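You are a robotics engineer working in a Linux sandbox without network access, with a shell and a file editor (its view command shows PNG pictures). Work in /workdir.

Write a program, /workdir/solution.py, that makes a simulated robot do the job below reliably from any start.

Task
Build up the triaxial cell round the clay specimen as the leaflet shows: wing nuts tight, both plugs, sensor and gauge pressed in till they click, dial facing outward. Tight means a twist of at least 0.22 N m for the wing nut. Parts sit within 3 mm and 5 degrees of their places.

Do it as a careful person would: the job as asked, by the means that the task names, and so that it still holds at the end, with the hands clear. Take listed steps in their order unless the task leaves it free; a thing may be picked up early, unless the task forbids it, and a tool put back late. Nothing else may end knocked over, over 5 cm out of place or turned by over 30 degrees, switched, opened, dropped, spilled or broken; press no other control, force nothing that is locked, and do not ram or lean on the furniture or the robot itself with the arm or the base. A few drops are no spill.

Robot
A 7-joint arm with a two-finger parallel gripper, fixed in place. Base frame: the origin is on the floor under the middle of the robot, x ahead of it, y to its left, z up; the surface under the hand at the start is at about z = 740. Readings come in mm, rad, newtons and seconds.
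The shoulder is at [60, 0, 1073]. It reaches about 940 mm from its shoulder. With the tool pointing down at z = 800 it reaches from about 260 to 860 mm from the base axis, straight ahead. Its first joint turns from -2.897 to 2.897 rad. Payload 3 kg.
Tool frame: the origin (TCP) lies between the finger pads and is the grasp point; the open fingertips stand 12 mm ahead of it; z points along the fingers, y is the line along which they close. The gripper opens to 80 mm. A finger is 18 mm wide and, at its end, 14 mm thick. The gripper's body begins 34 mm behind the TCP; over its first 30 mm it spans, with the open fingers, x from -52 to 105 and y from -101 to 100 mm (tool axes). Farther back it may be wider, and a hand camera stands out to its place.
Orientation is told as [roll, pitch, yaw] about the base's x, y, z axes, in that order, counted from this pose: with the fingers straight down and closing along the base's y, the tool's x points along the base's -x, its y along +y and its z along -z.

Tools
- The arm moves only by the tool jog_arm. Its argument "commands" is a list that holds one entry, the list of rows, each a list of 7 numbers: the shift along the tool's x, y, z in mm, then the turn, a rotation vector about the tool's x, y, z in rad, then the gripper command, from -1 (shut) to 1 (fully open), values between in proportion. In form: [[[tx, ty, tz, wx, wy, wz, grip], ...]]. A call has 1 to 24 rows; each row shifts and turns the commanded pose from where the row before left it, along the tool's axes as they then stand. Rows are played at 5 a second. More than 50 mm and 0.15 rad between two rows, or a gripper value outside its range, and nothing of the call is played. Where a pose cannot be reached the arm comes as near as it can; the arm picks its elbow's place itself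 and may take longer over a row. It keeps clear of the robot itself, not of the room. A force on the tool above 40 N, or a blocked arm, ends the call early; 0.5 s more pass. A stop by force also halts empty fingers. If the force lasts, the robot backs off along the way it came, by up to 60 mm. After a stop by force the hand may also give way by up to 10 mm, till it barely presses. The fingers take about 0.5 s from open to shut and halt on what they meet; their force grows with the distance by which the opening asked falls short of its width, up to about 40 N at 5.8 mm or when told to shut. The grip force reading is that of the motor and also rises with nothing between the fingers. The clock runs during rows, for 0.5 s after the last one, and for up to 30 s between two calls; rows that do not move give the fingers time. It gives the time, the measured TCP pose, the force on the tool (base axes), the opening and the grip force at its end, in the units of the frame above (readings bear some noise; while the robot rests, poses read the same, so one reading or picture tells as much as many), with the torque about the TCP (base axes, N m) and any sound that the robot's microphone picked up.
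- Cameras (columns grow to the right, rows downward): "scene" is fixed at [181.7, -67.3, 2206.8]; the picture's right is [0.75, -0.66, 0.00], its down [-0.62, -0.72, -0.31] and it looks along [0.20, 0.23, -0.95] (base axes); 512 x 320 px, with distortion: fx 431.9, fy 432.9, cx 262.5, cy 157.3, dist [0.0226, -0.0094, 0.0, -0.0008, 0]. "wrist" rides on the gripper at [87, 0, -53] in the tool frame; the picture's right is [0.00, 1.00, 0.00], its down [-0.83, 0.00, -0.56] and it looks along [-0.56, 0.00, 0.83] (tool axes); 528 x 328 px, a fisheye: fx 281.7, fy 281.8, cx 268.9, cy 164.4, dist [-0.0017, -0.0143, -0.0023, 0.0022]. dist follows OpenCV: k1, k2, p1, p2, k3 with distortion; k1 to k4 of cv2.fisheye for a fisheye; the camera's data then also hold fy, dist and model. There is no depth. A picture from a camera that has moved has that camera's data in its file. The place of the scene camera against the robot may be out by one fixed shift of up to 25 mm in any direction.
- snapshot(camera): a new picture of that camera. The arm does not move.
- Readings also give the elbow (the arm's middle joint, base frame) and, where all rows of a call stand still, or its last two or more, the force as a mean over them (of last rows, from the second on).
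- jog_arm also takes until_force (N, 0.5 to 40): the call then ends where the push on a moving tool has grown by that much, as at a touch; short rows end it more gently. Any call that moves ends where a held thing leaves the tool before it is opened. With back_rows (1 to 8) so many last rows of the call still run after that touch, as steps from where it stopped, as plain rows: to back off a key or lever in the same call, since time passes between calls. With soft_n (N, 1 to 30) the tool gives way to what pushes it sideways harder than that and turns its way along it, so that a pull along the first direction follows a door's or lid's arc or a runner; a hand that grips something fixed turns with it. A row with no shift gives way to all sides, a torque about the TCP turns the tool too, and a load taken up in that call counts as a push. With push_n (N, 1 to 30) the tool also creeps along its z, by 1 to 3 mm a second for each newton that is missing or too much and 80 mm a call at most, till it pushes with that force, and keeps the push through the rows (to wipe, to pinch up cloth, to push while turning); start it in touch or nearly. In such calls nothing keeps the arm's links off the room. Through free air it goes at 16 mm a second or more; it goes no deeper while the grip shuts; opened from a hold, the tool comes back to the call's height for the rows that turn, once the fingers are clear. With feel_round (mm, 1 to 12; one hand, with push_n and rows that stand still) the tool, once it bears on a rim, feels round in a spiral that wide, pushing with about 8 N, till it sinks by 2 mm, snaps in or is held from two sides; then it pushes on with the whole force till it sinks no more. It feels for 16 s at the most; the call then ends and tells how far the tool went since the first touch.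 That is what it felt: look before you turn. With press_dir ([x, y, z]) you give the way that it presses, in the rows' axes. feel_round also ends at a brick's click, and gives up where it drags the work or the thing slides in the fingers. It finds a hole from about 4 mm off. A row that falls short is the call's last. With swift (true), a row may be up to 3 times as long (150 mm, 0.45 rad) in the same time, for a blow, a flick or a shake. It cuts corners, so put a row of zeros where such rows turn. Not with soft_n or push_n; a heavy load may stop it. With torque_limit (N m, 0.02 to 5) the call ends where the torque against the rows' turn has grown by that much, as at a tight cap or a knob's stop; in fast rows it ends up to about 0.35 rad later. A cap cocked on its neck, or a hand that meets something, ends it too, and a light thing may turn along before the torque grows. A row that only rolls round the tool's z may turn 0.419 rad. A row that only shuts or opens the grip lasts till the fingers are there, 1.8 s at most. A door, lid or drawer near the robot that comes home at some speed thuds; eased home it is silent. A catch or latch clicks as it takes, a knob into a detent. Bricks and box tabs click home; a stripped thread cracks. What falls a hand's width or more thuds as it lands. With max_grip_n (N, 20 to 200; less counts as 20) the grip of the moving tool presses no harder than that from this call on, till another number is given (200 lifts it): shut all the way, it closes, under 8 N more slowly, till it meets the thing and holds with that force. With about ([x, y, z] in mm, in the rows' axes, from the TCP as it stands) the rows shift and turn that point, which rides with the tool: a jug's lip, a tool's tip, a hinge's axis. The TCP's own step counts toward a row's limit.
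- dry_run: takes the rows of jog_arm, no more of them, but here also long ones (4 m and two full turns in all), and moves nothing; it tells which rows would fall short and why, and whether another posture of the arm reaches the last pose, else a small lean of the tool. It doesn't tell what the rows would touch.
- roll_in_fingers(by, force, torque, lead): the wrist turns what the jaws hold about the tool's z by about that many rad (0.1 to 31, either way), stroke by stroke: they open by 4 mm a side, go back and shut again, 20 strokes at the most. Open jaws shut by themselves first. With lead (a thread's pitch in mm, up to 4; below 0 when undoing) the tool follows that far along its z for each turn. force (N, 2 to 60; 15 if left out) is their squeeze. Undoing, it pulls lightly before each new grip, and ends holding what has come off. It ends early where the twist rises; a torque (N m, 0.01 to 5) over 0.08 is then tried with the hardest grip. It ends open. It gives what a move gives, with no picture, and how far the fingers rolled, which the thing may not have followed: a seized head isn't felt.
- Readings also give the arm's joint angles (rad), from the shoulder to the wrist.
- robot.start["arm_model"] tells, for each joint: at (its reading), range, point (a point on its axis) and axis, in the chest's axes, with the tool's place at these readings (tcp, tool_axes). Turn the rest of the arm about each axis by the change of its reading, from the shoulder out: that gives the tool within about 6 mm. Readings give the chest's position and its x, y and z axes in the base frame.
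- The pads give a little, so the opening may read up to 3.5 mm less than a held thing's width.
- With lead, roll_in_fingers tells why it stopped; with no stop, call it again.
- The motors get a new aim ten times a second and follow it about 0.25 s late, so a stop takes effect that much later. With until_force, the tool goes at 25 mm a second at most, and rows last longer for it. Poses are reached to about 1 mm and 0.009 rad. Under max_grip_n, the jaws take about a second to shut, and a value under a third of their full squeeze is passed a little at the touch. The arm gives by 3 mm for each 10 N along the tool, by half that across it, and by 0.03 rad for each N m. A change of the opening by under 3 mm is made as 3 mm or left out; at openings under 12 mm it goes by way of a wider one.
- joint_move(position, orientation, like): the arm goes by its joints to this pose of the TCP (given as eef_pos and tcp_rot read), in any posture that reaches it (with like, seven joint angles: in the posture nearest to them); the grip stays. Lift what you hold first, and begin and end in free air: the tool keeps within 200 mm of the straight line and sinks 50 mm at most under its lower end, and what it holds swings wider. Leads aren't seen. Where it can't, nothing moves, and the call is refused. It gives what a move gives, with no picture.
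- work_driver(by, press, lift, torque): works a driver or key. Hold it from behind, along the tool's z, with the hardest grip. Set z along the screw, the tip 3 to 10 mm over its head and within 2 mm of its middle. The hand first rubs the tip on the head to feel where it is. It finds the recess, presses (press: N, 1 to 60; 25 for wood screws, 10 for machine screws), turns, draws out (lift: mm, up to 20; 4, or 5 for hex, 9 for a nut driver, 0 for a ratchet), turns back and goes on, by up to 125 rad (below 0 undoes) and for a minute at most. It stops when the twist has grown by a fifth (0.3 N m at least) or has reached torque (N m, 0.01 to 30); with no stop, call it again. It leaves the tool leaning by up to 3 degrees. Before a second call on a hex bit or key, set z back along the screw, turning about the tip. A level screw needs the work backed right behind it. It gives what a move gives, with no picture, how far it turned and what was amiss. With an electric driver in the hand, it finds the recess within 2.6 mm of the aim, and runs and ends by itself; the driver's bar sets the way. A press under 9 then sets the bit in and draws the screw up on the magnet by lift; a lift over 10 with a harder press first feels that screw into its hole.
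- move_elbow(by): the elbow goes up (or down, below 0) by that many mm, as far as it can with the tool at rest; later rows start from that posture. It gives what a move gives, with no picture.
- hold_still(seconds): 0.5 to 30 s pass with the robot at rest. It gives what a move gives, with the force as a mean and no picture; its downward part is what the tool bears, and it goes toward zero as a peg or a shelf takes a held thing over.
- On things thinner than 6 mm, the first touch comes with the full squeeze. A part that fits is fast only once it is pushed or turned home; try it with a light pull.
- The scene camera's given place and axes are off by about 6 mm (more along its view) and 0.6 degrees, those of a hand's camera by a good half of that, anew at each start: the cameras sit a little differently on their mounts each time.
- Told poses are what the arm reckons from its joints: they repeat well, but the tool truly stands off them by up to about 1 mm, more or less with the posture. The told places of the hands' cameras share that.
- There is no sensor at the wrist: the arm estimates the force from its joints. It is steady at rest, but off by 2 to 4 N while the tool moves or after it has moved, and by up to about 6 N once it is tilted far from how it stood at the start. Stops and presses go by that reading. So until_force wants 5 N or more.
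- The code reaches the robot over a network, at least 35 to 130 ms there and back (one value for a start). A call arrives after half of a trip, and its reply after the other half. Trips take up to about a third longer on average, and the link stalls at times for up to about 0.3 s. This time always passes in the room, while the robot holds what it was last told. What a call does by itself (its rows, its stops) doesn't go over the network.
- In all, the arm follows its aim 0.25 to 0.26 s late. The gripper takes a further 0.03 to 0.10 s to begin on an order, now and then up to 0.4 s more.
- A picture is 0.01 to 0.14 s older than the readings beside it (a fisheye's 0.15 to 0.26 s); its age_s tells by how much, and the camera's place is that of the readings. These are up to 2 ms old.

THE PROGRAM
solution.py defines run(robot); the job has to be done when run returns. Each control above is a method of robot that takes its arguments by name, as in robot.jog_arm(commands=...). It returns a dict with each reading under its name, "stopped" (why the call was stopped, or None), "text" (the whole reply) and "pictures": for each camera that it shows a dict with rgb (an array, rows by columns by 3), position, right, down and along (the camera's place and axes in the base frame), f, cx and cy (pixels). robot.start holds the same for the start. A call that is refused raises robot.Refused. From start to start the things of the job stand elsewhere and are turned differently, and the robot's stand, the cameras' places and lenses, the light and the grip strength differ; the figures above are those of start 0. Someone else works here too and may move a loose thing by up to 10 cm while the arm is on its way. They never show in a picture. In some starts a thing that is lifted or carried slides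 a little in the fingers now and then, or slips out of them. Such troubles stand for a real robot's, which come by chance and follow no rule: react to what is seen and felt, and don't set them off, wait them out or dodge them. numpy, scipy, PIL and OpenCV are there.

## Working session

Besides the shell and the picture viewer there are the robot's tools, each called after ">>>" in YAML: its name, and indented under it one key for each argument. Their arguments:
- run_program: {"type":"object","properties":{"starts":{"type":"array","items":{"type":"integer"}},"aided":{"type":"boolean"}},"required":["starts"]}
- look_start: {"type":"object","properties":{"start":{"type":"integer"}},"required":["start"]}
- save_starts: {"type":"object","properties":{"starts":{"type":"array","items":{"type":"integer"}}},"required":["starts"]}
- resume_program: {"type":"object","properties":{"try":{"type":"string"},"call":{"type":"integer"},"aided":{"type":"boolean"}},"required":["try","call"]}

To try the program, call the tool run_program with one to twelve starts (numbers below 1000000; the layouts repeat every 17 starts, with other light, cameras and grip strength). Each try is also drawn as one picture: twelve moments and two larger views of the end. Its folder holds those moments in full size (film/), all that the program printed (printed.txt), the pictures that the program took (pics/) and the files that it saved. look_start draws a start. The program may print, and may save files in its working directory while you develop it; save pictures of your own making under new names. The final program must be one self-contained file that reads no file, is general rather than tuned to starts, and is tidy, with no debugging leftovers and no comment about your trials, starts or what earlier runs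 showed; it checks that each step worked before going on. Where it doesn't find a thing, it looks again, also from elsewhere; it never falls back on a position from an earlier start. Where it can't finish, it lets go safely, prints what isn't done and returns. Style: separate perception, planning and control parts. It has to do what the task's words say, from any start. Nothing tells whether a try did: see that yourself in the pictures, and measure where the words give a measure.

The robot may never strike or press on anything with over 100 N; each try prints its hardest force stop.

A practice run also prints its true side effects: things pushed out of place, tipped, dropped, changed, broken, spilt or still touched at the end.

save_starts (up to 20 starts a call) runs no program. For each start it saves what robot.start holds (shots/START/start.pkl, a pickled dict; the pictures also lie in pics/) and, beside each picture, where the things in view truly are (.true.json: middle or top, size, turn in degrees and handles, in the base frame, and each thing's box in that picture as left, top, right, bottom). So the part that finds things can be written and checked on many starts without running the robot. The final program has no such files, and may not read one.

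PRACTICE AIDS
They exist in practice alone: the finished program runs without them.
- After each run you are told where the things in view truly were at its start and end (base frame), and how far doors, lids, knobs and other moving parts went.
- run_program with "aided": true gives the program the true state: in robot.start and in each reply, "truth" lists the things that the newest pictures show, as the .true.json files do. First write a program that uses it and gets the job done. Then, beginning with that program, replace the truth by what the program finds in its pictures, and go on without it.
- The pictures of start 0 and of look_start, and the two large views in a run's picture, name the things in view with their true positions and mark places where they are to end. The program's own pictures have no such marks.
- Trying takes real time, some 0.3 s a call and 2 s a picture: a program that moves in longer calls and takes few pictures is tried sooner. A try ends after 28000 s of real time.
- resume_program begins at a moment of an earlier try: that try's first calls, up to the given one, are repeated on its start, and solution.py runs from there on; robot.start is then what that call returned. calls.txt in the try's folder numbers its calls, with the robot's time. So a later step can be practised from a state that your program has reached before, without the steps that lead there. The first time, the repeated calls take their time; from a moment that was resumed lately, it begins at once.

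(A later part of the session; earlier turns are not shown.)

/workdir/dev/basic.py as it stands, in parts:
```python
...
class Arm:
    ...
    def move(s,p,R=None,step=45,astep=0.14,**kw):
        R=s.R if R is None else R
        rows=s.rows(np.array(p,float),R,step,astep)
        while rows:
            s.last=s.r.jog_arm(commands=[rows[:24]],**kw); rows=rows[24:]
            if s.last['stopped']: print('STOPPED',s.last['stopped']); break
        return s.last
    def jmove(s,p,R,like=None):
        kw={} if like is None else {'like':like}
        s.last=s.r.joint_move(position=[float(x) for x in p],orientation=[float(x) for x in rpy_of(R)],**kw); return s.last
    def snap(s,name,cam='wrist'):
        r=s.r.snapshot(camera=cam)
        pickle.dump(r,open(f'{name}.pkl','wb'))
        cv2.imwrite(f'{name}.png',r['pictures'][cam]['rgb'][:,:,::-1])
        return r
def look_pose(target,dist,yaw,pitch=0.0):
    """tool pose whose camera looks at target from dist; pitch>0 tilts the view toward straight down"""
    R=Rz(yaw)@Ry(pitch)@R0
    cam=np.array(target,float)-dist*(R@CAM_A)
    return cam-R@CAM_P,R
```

>>> run_program:
  starts: [0]

```text
start 0: the program ran to its end; ended at 19 s after 20 calls; force stops 0; side effects: none; picture: runs/003_start0/film.png
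truly, at the start (base frame, mm): cell base middle [525.0, 409.0, 837.0], turned -48.0 degrees; red sealing ring middle [258.0, 420.0, 759.0], turned -30.0 degrees; porous disc middle [128.0, 454.0, 760.0], turned -30.0 degrees; clay specimen middle [702.0, 251.0, 778.0], turned 102.0 degrees; porous disc middle [163.0, 516.0, 760.0], turned -30.0 degrees; brass loading cap middle [358.0, 318.0, 750.0], turned -173.0 degrees; clear cell wall middle [420.0, 577.0, 812.0], turned -26.0 degrees; blue cell head middle [232.0, 705.0, 763.0], turned -21.0 degrees; loading ram middle [298.0, 259.0, 778.0], turned 156.0 degrees; wing nut middle [481.0, 99.0, 749.0], turned 35.0 degrees; wing nut middle [878.0, 74.0, 749.0], turned -13.0 degrees; wing nut middle [758.0, -42.0, 749.0], turned 4.0 degrees; wing nut middle [801.0, 122.0, 749.0], turned -176.0 degrees; yellow vent plug middle [362.0, 158.0, 748.0], turned -82.0 degrees; blue pressure sensor middle [579.0, 265.0, 751.0], turned -142.0 degrees; pressure gauge middle [453.0, 249.0, 751.0], turned 98.0 degrees
truly, at the end (base frame, mm): cell base middle [525.0, 409.0, 837.0], turned -48.0 degrees; red sealing ring middle [258.0, 420.0, 759.0], turned -30.0 degrees; porous disc middle [128.0, 454.0, 760.0], turned -30.0 degrees; clay specimen middle [702.0, 251.0, 778.0], turned 102.0 degrees; porous disc middle [163.0, 516.0, 760.0], turned -30.0 degrees; clear cell wall middle [420.0, 577.0, 812.0], turned -26.0 degrees; blue cell head middle [232.0, 705.0, 763.0], turned -21.0 degrees; wing nut middle [481.0, 99.0, 749.0], turned 35.0 degrees; wing nut middle [878.0, 74.0, 749.0], turned -13.0 degrees; wing nut middle [758.0, -42.0, 749.0], turned 4.0 degrees; wing nut middle [801.0, 122.0, 749.0], turned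 -176.0 degrees; blue pressure sensor middle [579.0, 265.0, 751.0], turned -142.0 degrees; pressure gauge middle [453.0, 249.0, 751.0], turned 98.0 degrees; red blanking plug middle [637.0, 314.0, 750.0], turned -58.0 degrees; leaflet middle [889.0, 296.0, 873.0], turned -38.0 degrees; drilled parts block middle [670.0, 144.0, 752.0], turned -49.0 degrees
/workdir/runs/003_start0 True
time_s: 2.8
eef_pos: [450.0, 299.7, 1100.3]
tcp_rot: [0.0, 0.002, 0.911]
force: [1.1, -0.5, -1.5]
moment: [0.02, 0.14, 0.1]
width: 79.9
gripper_force: 0.1
joint angles: [1.267, -0.225, -0.576, 2.203, -0.134, 1.134, -0.15]
elbow: [102.0, -16.1, 1395.9]
joints allow a turn about the tool's z of: [2.269, -4.189]
chest position: [0.0, 0.1, 1072.7]
chest axes: [[1.0, 0.0, 0.0], [0.0, 1.0, -0.0001], [0.0, 0.0001, 1.0]] dict_keys([]) 0.5132508277893066
taken dict_keys(['stopped', 'text', 'taken', 'pictures']) 1.2999320030212402
[ 787.42508962  142.13074383 1027.50099449]
[786.4, 142.4, 1028.1] None
[779.05405463 387.6738158  993.66498206]
[779.6, 385.6, 994.2] None
[862.80405463 322.9238158  993.66498206]
[861.5, 325.5, 993.6] None
[943.20405463 260.7638158  993.66498206]
[874.3, 313.2, 993.9] None
[1026.95405463  196.0138158   993.66498206]
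[874.9, 312.3, 993.1] None
[993.26686506 149.5003976  897.55749669]
[875.3, 309.9, 991.8] None
[909.51686506 214.2503976  897.55749669]
[877.4, 302.0, 984.1] None
[829.11686506 276.4103976  897.55749669]
[828.2, 276.3, 897.7] None
[745.36686506 341.1603976  897.55749669]
[745.2, 341.5, 897.6] None
```

```bash
cd /workdir/runs/003_start0 && ls . pics film && cat calls.txt | head -30 && python3 -c "
import cv2,numpy as np
L=lambda k:cv2.resize(cv2.imread(f'leaf{k}.png'),None,fx=3,fy=3,interpolation=cv2.INTER_CUBIC)
for k in range(9): cv2.imwrite(f'L{k}.png',L(k))"
```

```text
.:
calls.txt
film
film.png
leaf0.pkl
leaf0.png
leaf1.pkl
leaf1.png
leaf2.pkl
leaf2.png
leaf3.pkl
leaf3.png
leaf4.pkl
leaf4.png
leaf5.pkl
leaf5.png
leaf6.pkl
leaf6.png
leaf7.pkl
leaf7.png
leaf8.pkl
leaf8.png
pics
printed.txt
solution.py
v0.pkl
v0.png

film:
00_0s.png
01_0s.png
02_6s.png
03_6s.png
04_6s.png
05_13s.png
06_13s.png
07_19s.png
08_19s.png
09_19s.png
10_19s.png
11_19s.png

pics:
000_scene.json
000_scene.png
000_wrist.json
000_wrist.png
002_wrist.json
002_wrist.png
005_wrist.json
005_wrist.png
007_wrist.json
007_wrist.png
009_wrist.json
009_wrist.png
012_wrist.json
012_wrist.png
014_wrist.json
014_wrist.png
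016_wrist.json
016_wrist.png
018_wrist.json
018_wrist.png
020_wrist.json
020_wrist.png
023_wrist.json
023_wrist.png
1 2.8 s jog_arm
2 2.8 s snapshot
3 5.9 s jog_arm
4 6.0 s snapshot
5 8.5 s jog_arm
6 8.6 s snapshot
7 10.6 s jog_arm
8 10.6 s snapshot
9 12.8 s jog_arm
10 12.9 s snapshot
11 13.7 s jog_arm
12 13.7 s snapshot
13 14.8 s jog_arm
14 14.9 s snapshot
15 16.0 s jog_arm
16 16.1 s snapshot
17 17.5 s jog_arm
18 17.6 s snapshot
19 18.9 s jog_arm
20 19.0 s snapshot
```

View /workdir/runs/003_start0/L0.png

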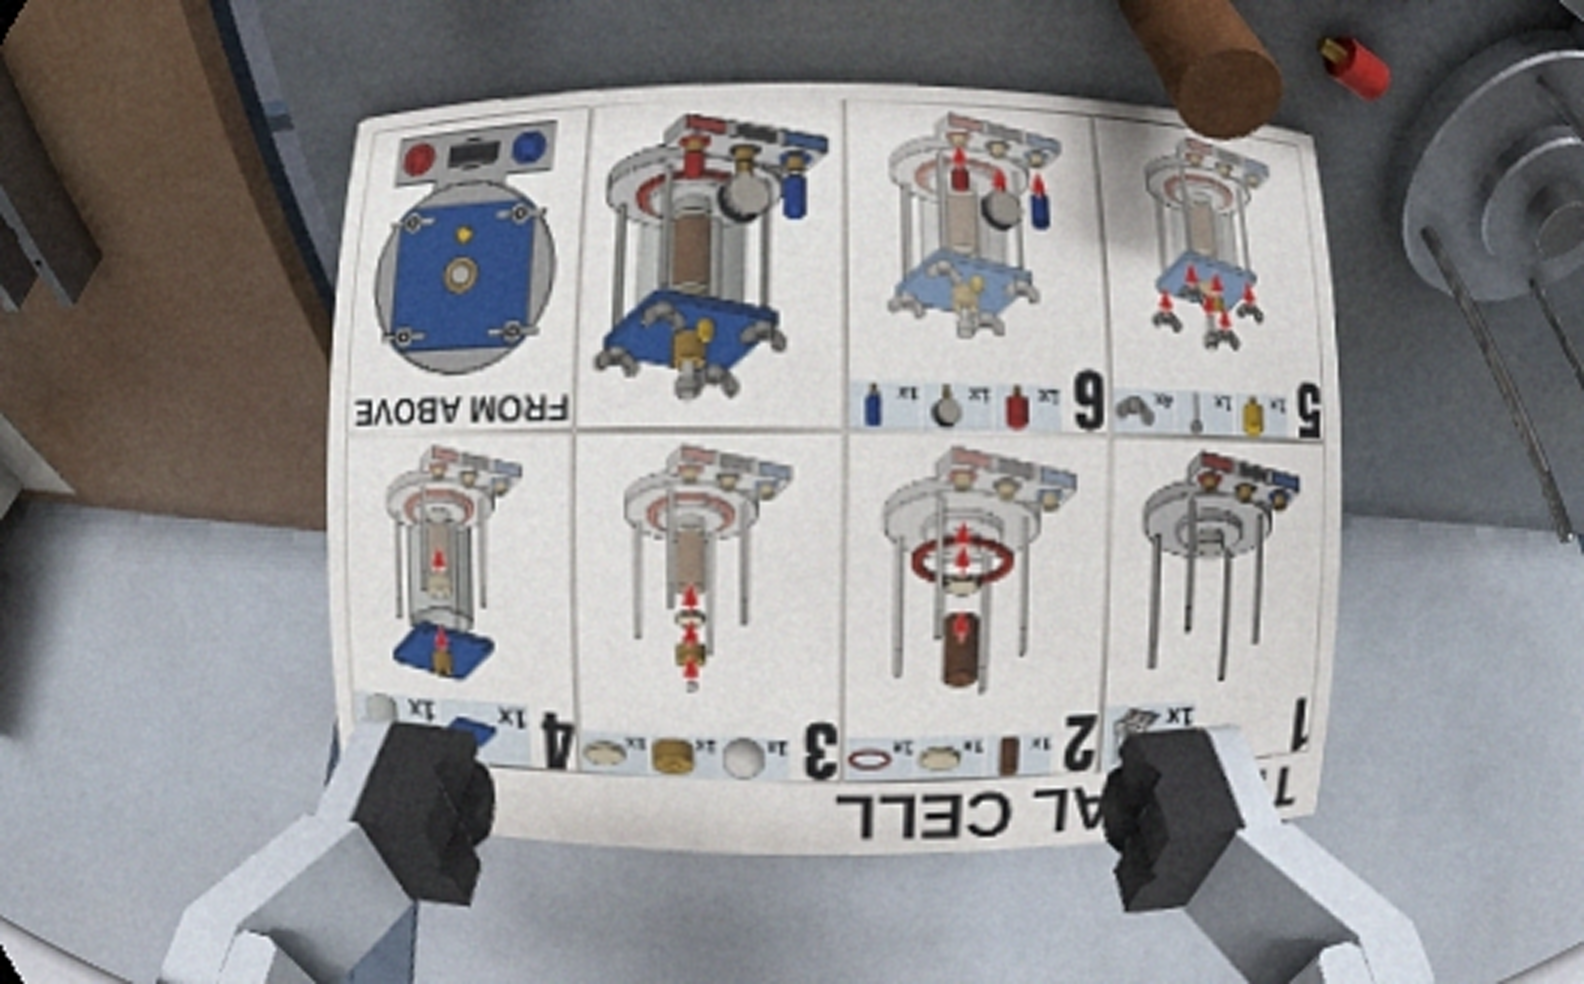

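View /workdir/runs/003_start0/L2.png

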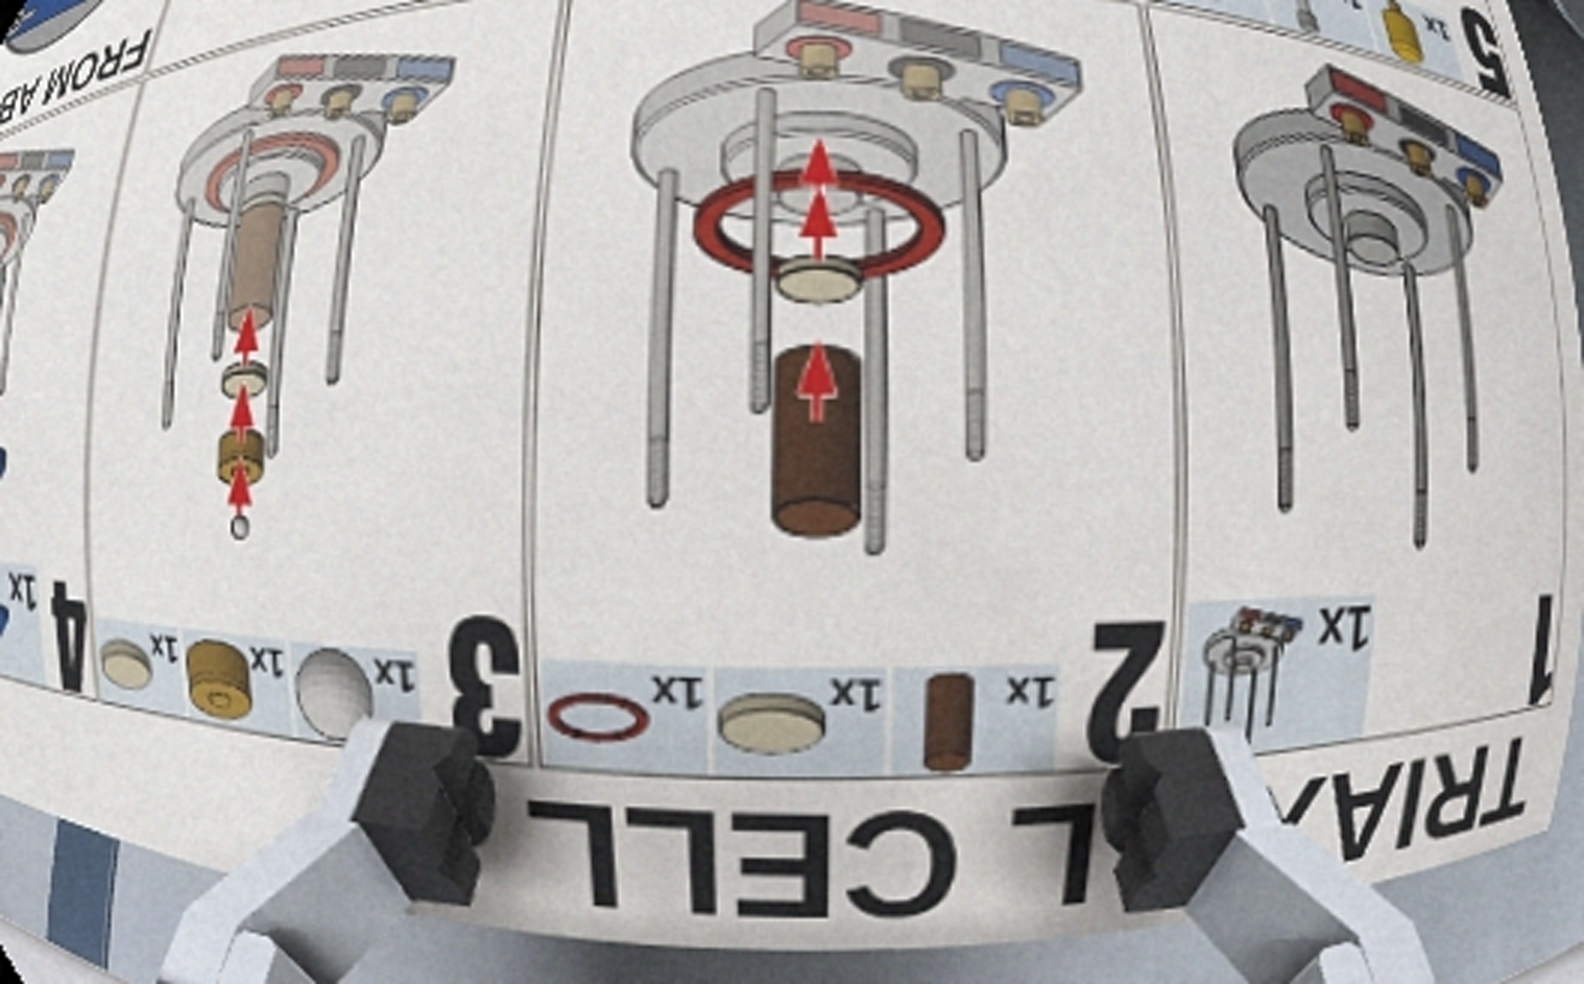

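View /workdir/runs/003_start0/L7.png

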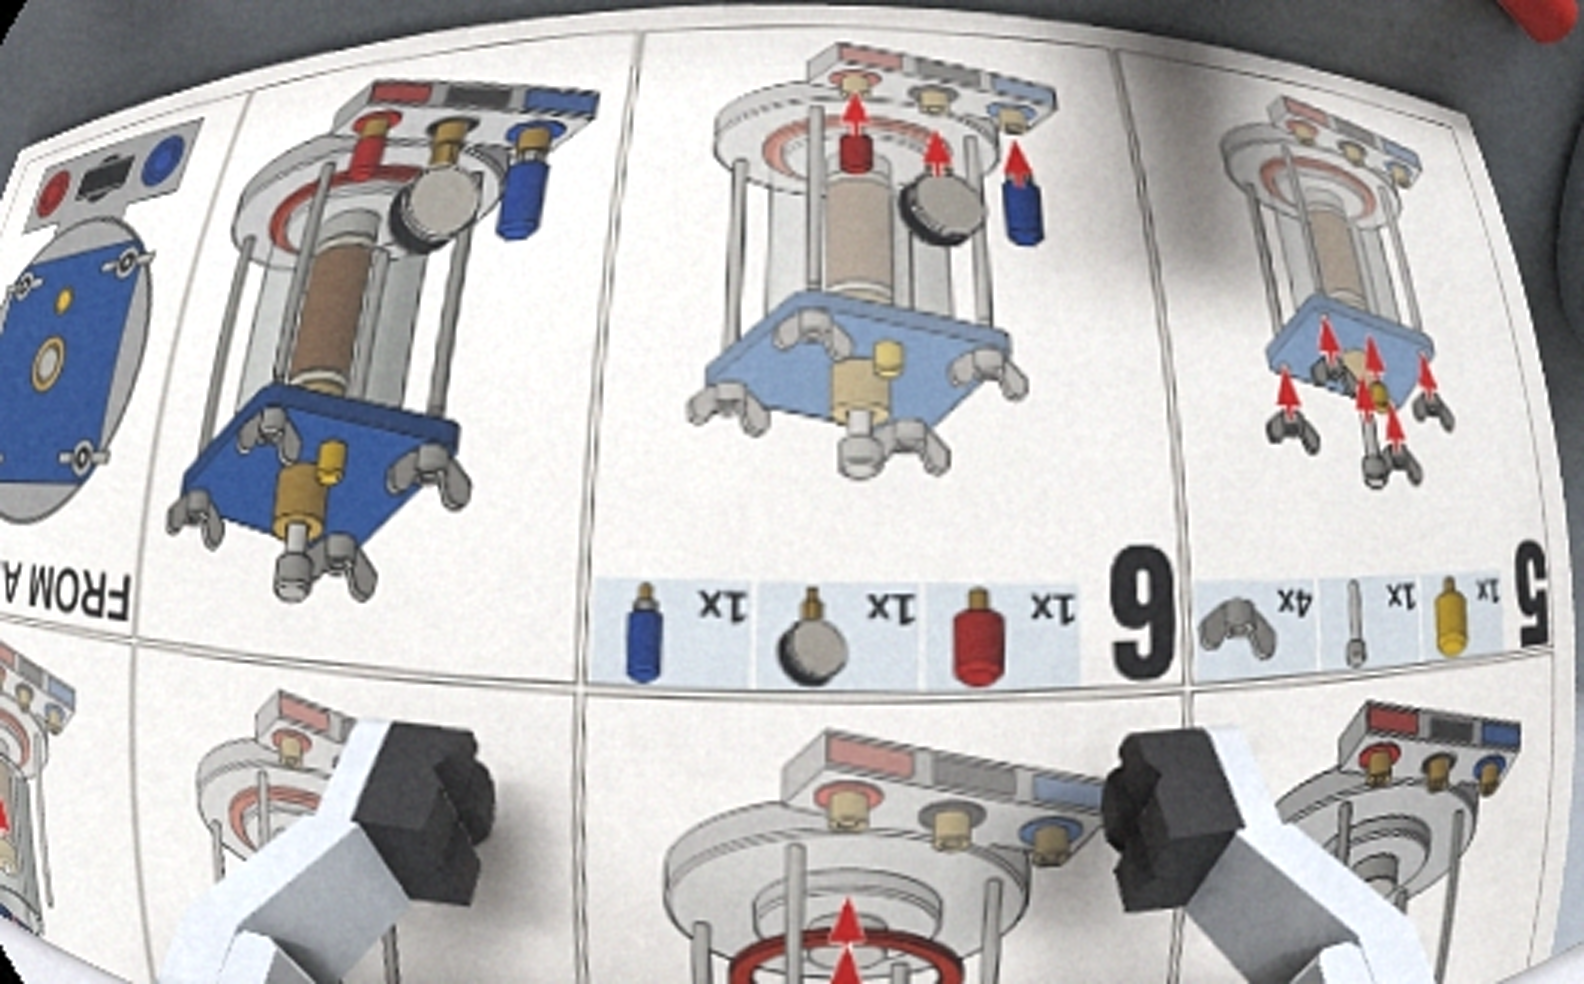

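```bash
cd /workdir && cat > dev/e1.py <<'E'
def run(robot):
    a=Arm(robot)
    T={'tray':([190,460,760],230),'ring':([258,420,759],170),'disc':([145,485,760],150),'head':([232,705,760],200),'wall':([420,577,800],300),
       'base':([525,409,790],330),'ports':([465,355,780],200),'cap':([358,318,750],140),'ram':([298,259,778],190),'yellow':([362,158,748],135),'gauge':([453,249,751],150),
       'nut':([481,99,749],135),'puck':([600,95,750],150),'sensor':([579,265,751],150),'red':([637,314,750],170),'block':([670,144,752],220),'nut2':([758,-42,749],135)}
    for n,(tg,d) in T.items():
        az=math.atan2(tg[1],tg[0]-60)
        for k,(dy,pitch) in enumerate(((0,0.45),(0,-0.1),(-1.2,0.0))):
            if n in('sensor','red','ports','gauge') and k==2: dy=0.8 if n!='red' else 0.3
            p,R=look_pose(tg,d,az+dy,pitch)
            if k==0:
                a.move([a.p[0],a.p[1],1020]); a.move([p[0],p[1],1020],R)
            if n=='red': p[2]=max(p[2],850)
            a.move(p,R,until_force=15) if False else a.move(p,R)
            a.snap(f'{n}{k}')
E
cat dev/basic.py dev/e1.py > solution.py
```

```text
(no output)
```

>>> run_program:
  starts: [0]

```text
start 0: the program ran to its end; ended at 151 s after 136 calls; force stops 4, the hardest at 54 N; side effects: none; picture: runs/004_start0/film.png
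truly, at the start (base frame, mm): cell base middle [525.0, 409.0, 837.0], turned -48.0 degrees; red sealing ring middle [258.0, 420.0, 759.0], turned -30.0 degrees; porous disc middle [128.0, 454.0, 760.0], turned -30.0 degrees; clay specimen middle [702.0, 251.0, 778.0], turned 102.0 degrees; porous disc middle [163.0, 516.0, 760.0], turned -30.0 degrees; brass loading cap middle [358.0, 318.0, 750.0], turned -173.0 degrees; clear cell wall middle [420.0, 577.0, 812.0], turned -26.0 degrees; blue cell head middle [232.0, 705.0, 763.0], turned -21.0 degrees; loading ram middle [298.0, 259.0, 778.0], turned 156.0 degrees; wing nut middle [481.0, 99.0, 749.0], turned 35.0 degrees; wing nut middle [878.0, 74.0, 749.0], turned -13.0 degrees; wing nut middle [758.0, -42.0, 749.0], turned 4.0 degrees; wing nut middle [801.0, 122.0, 749.0], turned -176.0 degrees; yellow vent plug middle [362.0, 158.0, 748.0], turned -82.0 degrees; blue pressure sensor middle [579.0, 265.0, 751.0], turned -142.0 degrees; pressure gauge middle [453.0, 249.0, 751.0], turned 98.0 degrees
truly, at the end (base frame, mm): cell base middle [504.0, 329.0, 837.0], turned -49.0 degrees; red sealing ring middle [258.0, 420.0, 759.0], turned -30.0 degrees; porous disc middle [128.0, 454.0, 760.0], turned -30.0 degrees; clay specimen middle [702.0, 251.0, 778.0], turned 102.0 degrees; porous disc middle [163.0, 516.0, 760.0], turned -30.0 degrees; brass loading cap middle [347.0, 307.0, 750.0], turned 173.0 degrees; clear cell wall middle [420.0, 577.0, 812.0], turned -26.0 degrees; blue cell head middle [232.0, 705.0, 763.0], turned -21.0 degrees; loading ram middle [298.0, 259.0, 778.0], turned 156.0 degrees; wing nut middle [481.0, 99.0, 749.0], turned 35.0 degrees; wing nut middle [878.0, 74.0, 749.0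], turned -13.0 degrees; wing nut middle [758.0, -42.0, 749.0], turned 4.0 degrees; wing nut middle [801.0, 122.0, 749.0], turned -176.0 degrees; yellow vent plug middle [362.0, 158.0, 748.0], turned -82.0 degrees; blue pressure sensor middle [580.0, 265.0, 751.0], turned 127.0 degrees; pressure gauge middle [475.0, 178.0, 751.0], turned 91.0 degrees
STOPPED stopped in row 3: the force on the tool passed its limit at 40 N (the readings are from after the stop); the commanded pose is now the measured one
STOPPED stopped in row 2: the force on the tool passed its limit at 40 N (the readings are from after the stop); the commanded pose is now the measured one
STOPPED stopped in row 3: the force on the tool passed its limit at 54 N (the readings are from after the stop); the commanded pose is now the measured one
STOPPED stopped in row 2: the force on the tool passed its limit at 50 N (the readings are from after the stop); the commanded pose is now the measured one
```

```bash
cd /workdir && cat > dev/sheet.py <<'E'
import cv2,numpy as np,sys,os
def sheet(paths,out,cols=3,scale=1.0,crop=None):
    ims=[]
    for p in paths:
        im=cv2.imread(p) if isinstance(p,str) else p
        if crop: im=im[crop[1]:crop[3],crop[0]:crop[2]]
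        im=cv2.resize(im,None,fx=scale,fy=scale,interpolation=cv2.INTER_CUBIC)
        if isinstance(p,str): cv2.putText(im,os.path.basename(p)[:-4],(5,16),0,0.55,(0,255,255),1)
        ims.append(im)
    h=max(i.shape[0] for i in ims); w=max(i.shape[1] for i in ims)
    ims=[cv2.copyMakeBorder(i,0,h-i.shape[0],0,w-i.shape[1],0) for i in ims]
    while len(ims)%cols: ims.append(ims[0]*0)
    cv2.imwrite(out,np.vstack([np.hstack(ims[k:k+cols]) for k in range(0,len(ims),cols)]))
if __name__=='__main__':
    a=sys.argv; sheet(a[5:],a[1],int(a[2]),float(a[3]),None if a[4]=='-' else [int(x) for x in a[4].split(',')])
E
cd runs/004_start0; python3 ../../dev/sheet.py ../../dev/a.png 3 1 - tray?.png ring?.png head?.png wall?.png;  python3 ../../dev/sheet.py ../../dev/b.png 3 1 - base?.png ports?.png ram?.png block?.png; python3 ../../dev/sheet.py ../../dev/c.png 6 1.6 190,90,350,240 disc?.png cap?.png yellow?.png gauge?.png nut?.png nut2?.png puck?.png sensor?.png red?.png
```

```text
(no output)
```

View /workdir/dev/a.png

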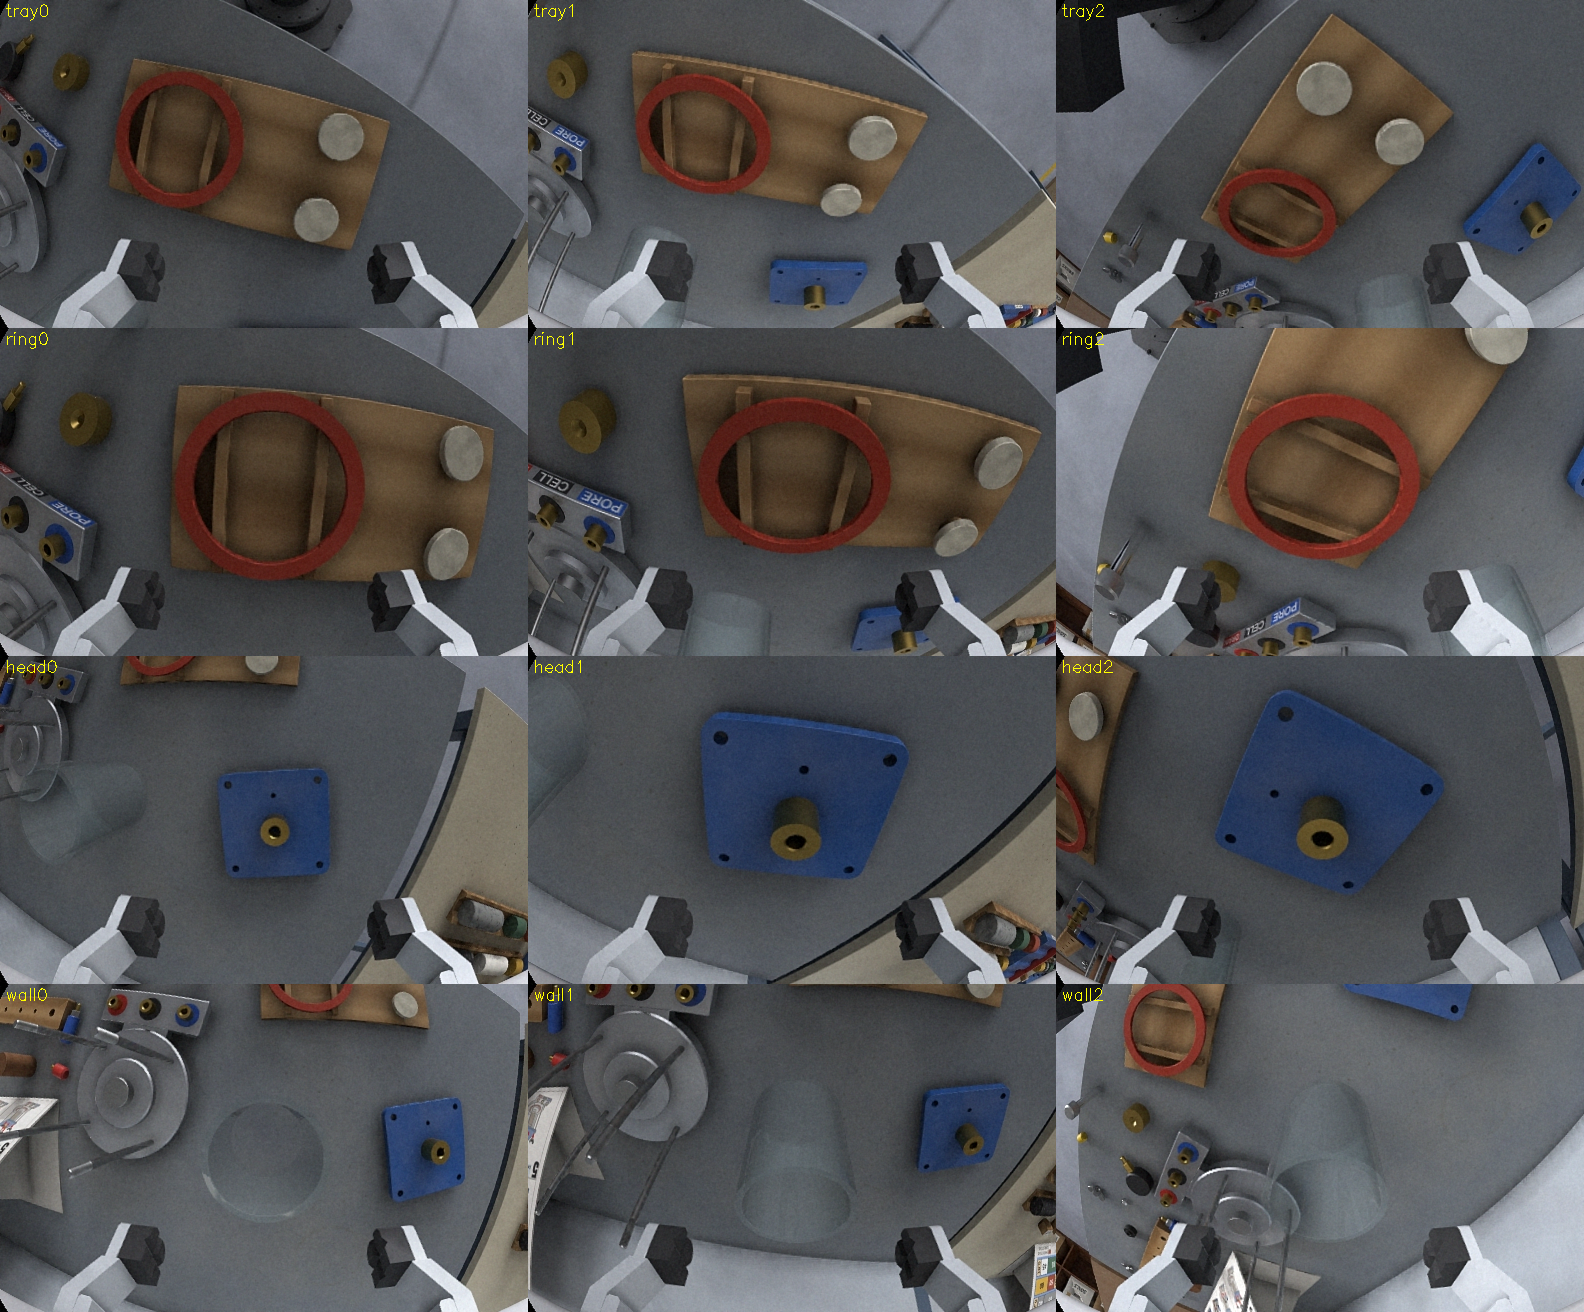

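View /workdir/dev/b.png

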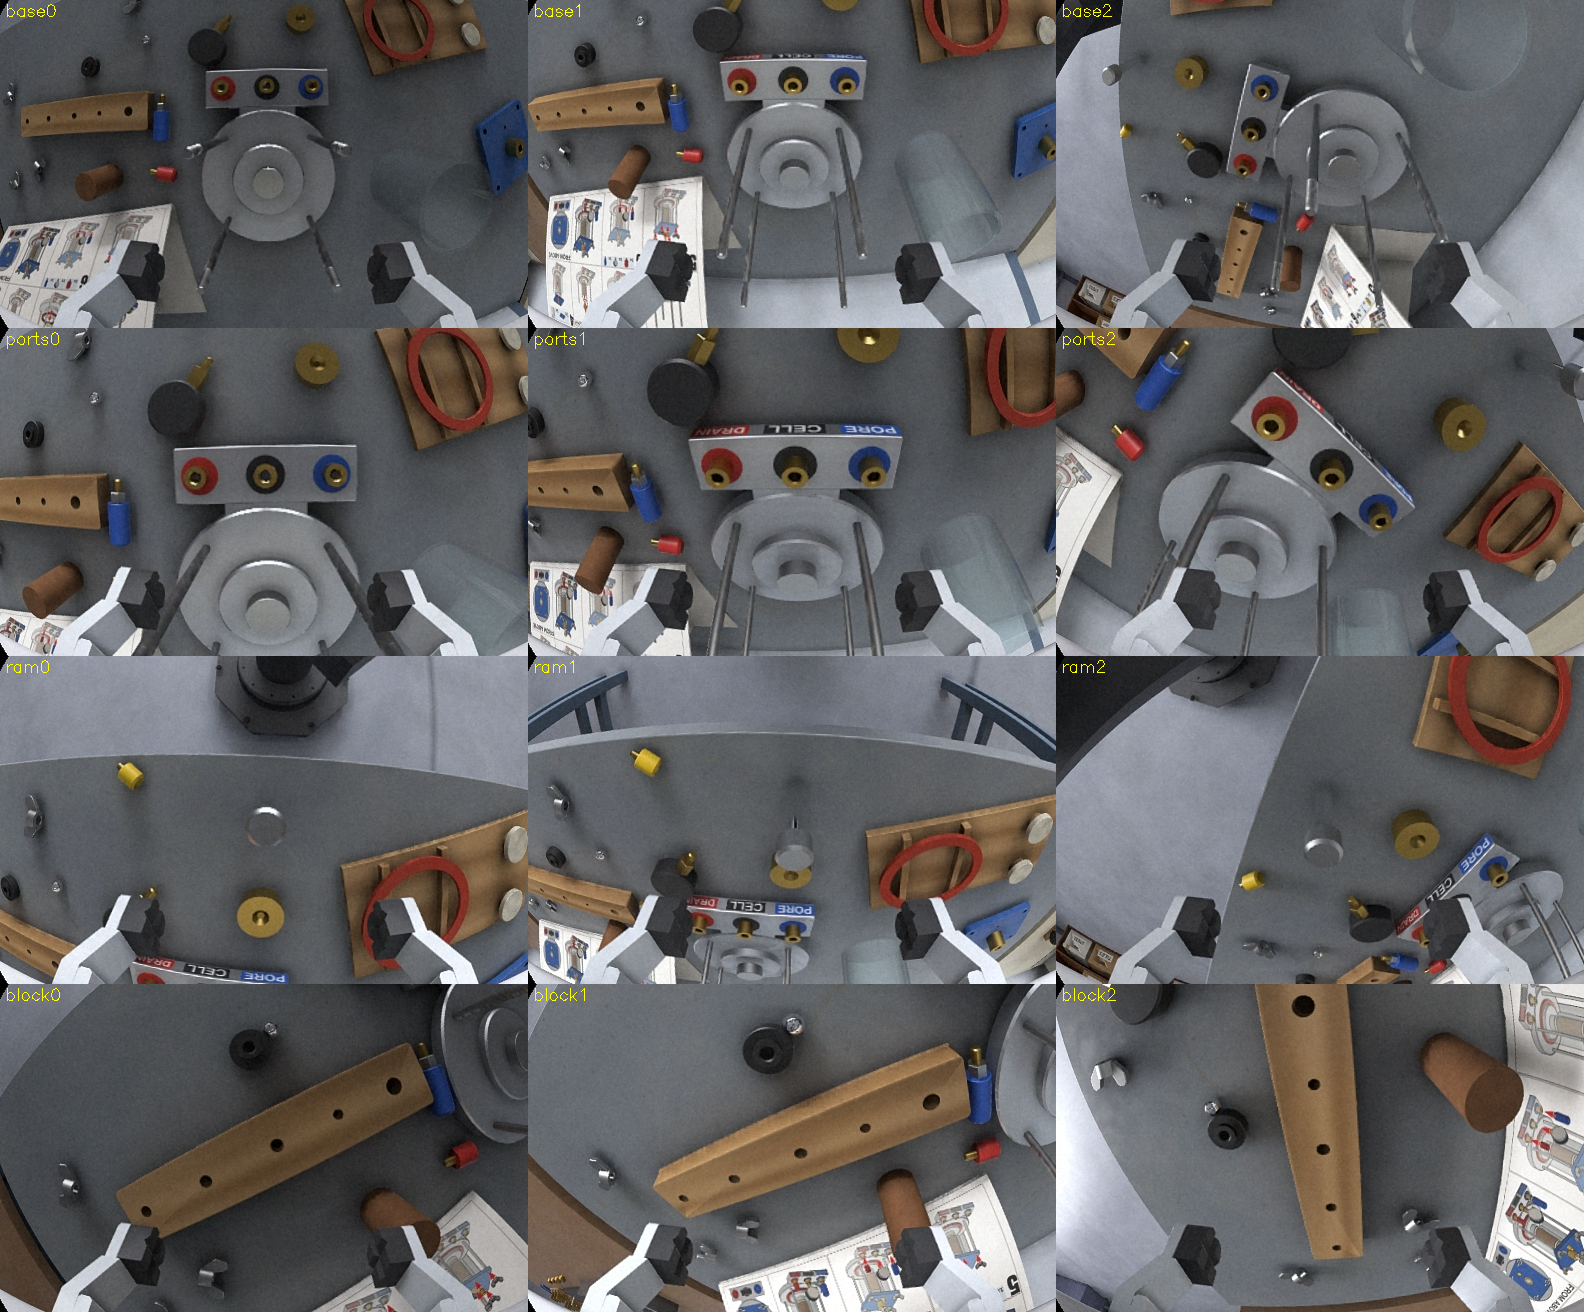

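View /workdir/dev/c.png

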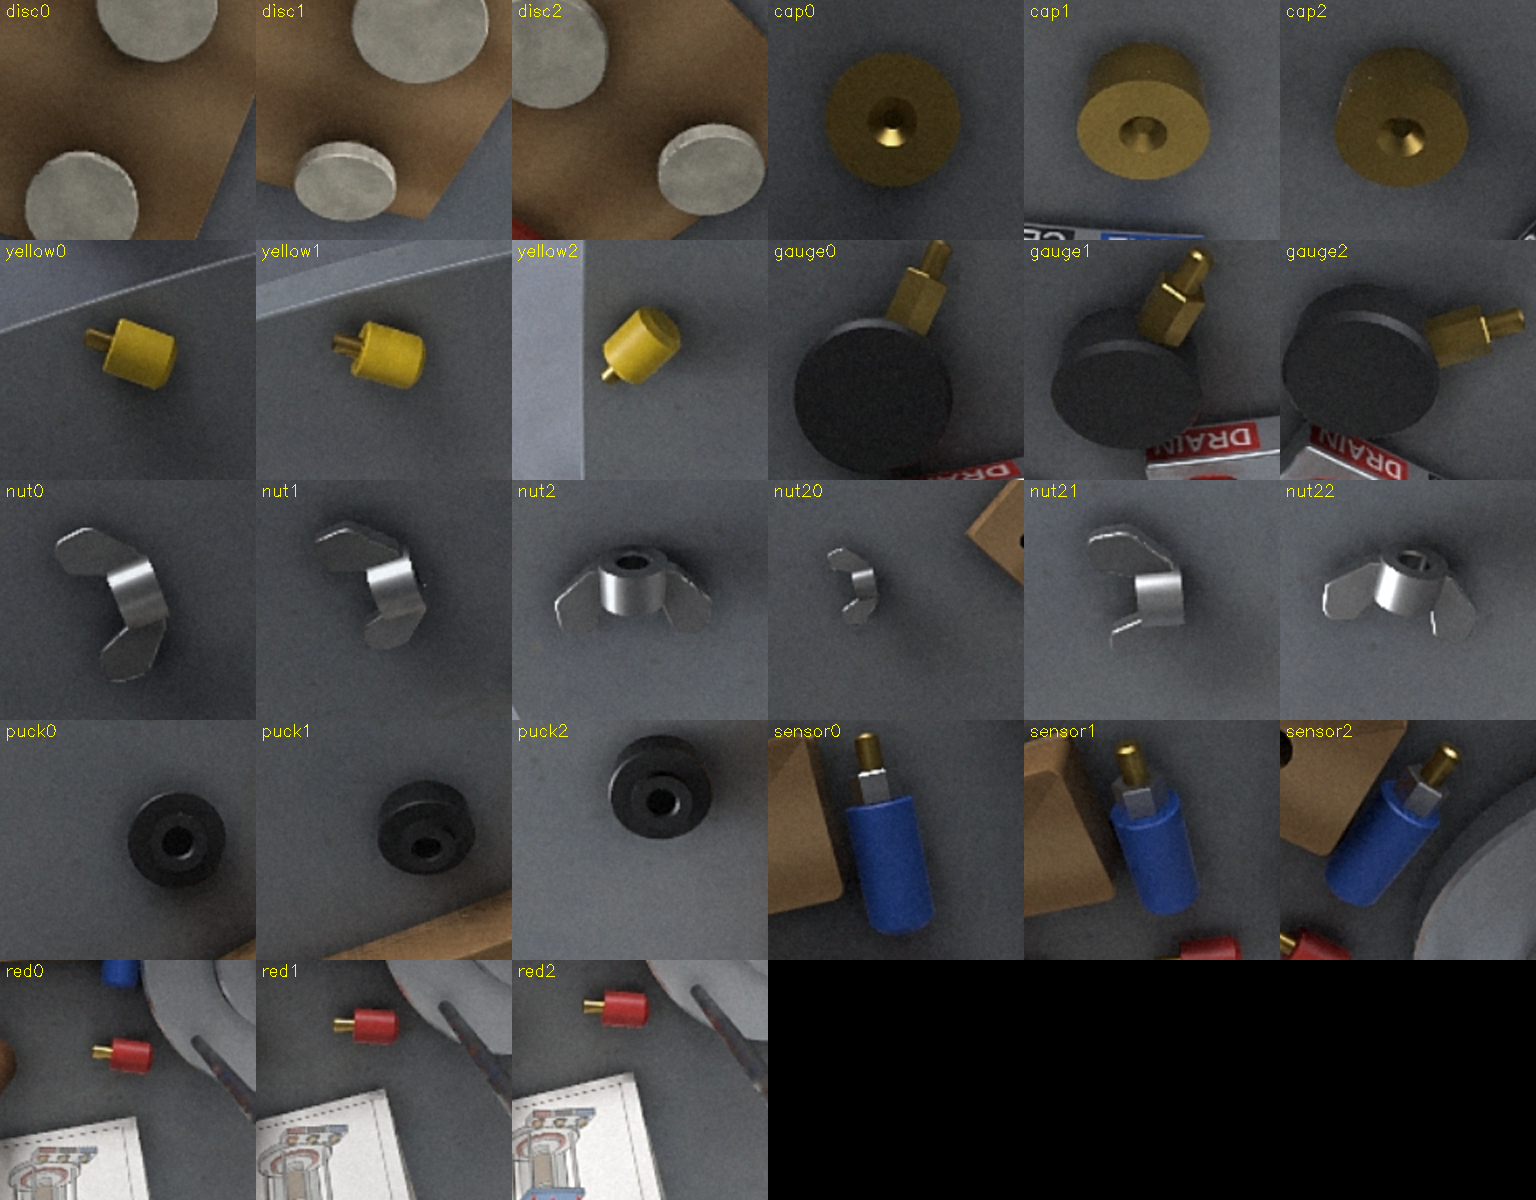

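```bash
cd /workdir && cat > dev/e1.py <<'E'
def run(robot):
    a=Arm(robot)
    c=robot.start['pictures']['scene']
    P=c['position']+c['along']*430+c['down']*20
    print(P)
    a.move([400,100,1200])
    r,d,al=c['right'],c['down'],c['along']
    def F(x,z): return np.c_[x,np.cross(z,x),z]
    P=P+d*90
    for k,R in enumerate([F(-al,d),F(r,d),F(al,d),F(-r,d),F(r,-al),F(-d,-al),F(d,-al)]):
        Q=P if k<4 else P-d*90-al*80
        try:
            a.jmove(Q,R)
        except robot.Refused as e:
            print(k,e); continue
        print(k,a.last['eef_pos'],a.last['joint angles'])
        pickle.dump(a.last,open(f'pose{k}.pkl','wb'))
        a.snap(f'g{k}','scene')
        if k==0:
            a.grip=-1; a.move(a.p); a.move(a.p); print(a.last['text']); a.snap('gc','scene'); a.snap('gcw'); a.grip=1; a.move(a.p)
E
cat dev/basic.py dev/e1.py > solution.py
```

```text
(no output)
```

>>> run_program:
  starts: [4]

```text
start 4: the program ran to its end; ended at 23 s after 17 calls; force stops 0; side effects: none; picture: runs/005_start4/film.png
truly, at the start (base frame, mm): cell base middle [474.0, 356.0, 837.0], turned 104.0 degrees; red sealing ring middle [218.0, 411.0, 759.0], turned -46.0 degrees; porous disc middle [102.0, 479.0, 760.0], turned -46.0 degrees; clay specimen middle [704.0, 282.0, 778.0], turned -156.0 degrees; porous disc middle [154.0, 529.0, 760.0], turned -46.0 degrees; brass loading cap middle [360.0, 199.0, 750.0], turned 19.0 degrees; steel ball middle [713.0, -88.0, 747.0], turned 140.0 degrees; clear cell wall middle [331.0, 518.0, 812.0], turned -52.0 degrees; blue cell head middle [363.0, 715.0, 763.0], turned 23.0 degrees; loading ram middle [909.0, 43.0, 778.0], turned 177.0 degrees; wing nut middle [550.0, 79.0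, 749.0], turned 105.0 degrees; wing nut middle [538.0, 182.0, 749.0], turned -141.0 degrees; wing nut middle [815.0, -67.0, 749.0], turned -1.0 degrees; wing nut middle [855.0, 76.0, 749.0], turned 121.0 degrees; yellow vent plug middle [453.0, 53.0, 748.0], turned -174.0 degrees; blue pressure sensor middle [745.0, 153.0, 751.0], turned 125.0 degrees
truly, at the end (base frame, mm): cell base middle [474.0, 356.0, 837.0], turned 104.0 degrees; red sealing ring middle [218.0, 411.0, 759.0], turned -46.0 degrees; clay specimen middle [704.0, 282.0, 778.0], turned -156.0 degrees; brass loading cap middle [360.0, 199.0, 750.0], turned 19.0 degrees; steel ball middle [713.0, -88.0, 747.0], turned 140.0 degrees; loading ram middle [909.0, 43.0, 778.0], turned 177.0 degrees; wing nut middle [550.0, 79.0, 749.0], turned 105.0 degrees; wing nut middle [538.0, 182.0, 749.0], turned -141.0 degrees; wing nut middle [815.0, -67.0, 749.0], turned -1.0 degrees; wing nut middle [855.0, 76.0, 749.0], turned 121.0 degrees; blue pressure sensor middle [745.0, 153.0, 751.0], turned 125.0 degrees; pressure gauge middle [632.0, 44.0, 751.0], turned 104.0 degrees; red blanking plug middle [741.0, 21.0, 750.0], turned 81.0 degrees
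[ 797.825 -188.326 1198.054]
0 [822.6, -241.9, 1129.4] [-0.358, 0.595, 0.208, 1.248, -0.813, 0.99, -1.869]
time_s: 8.5
eef_pos: [822.6, -241.6, 1129.5]
tcp_rot: [-0.003, 0.705, 2.011]
force: [1.2, -0.1, 2.4]
mean force: [1.19, -0.08, 2.38]
moment: [0.07, 0.13, 0.23]
width: 0.0
gripper_force: 28.1
joint angles: [-0.358, 0.595, 0.208, 1.248, -0.813, 0.99, -1.868]
elbow: [294.1, -68.9, 1290.1]
joints allow a turn about the tool's z of: [4.014, -1.745]
chest position: [0.0, -0.0, 1072.8]
chest axes: [[1.0, 0.0, 0.0], [0.0, 1.0, 0.0], [0.0, 0.0, 1.0]]
1 [822.5, -241.6, 1129.6] [-0.759, 0.761, 0.894, 1.211, -1.274, 1.218, -3.328]
2 [822.5, -240.7, 1130.1] [-0.253, 0.583, 0.058, 1.257, -0.728, 0.958, 1.244]
3 [823.2, -241.3, 1129.4] [-0.356, 0.595, 0.208, 1.25, -0.822, 0.99, -0.298]
4 it found no way there; nothing moved
5 it found no way there; nothing moved
6 it found no way there; nothing moved
```

```bash
cd /workdir/runs/005_start4; python3 ../../dev/sheet.py ../../dev/a.png 3 1.9 120,0,400,290 g0.png gc.png g1.png g2.png g3.png gcw.png
```

```text
(no output)
```

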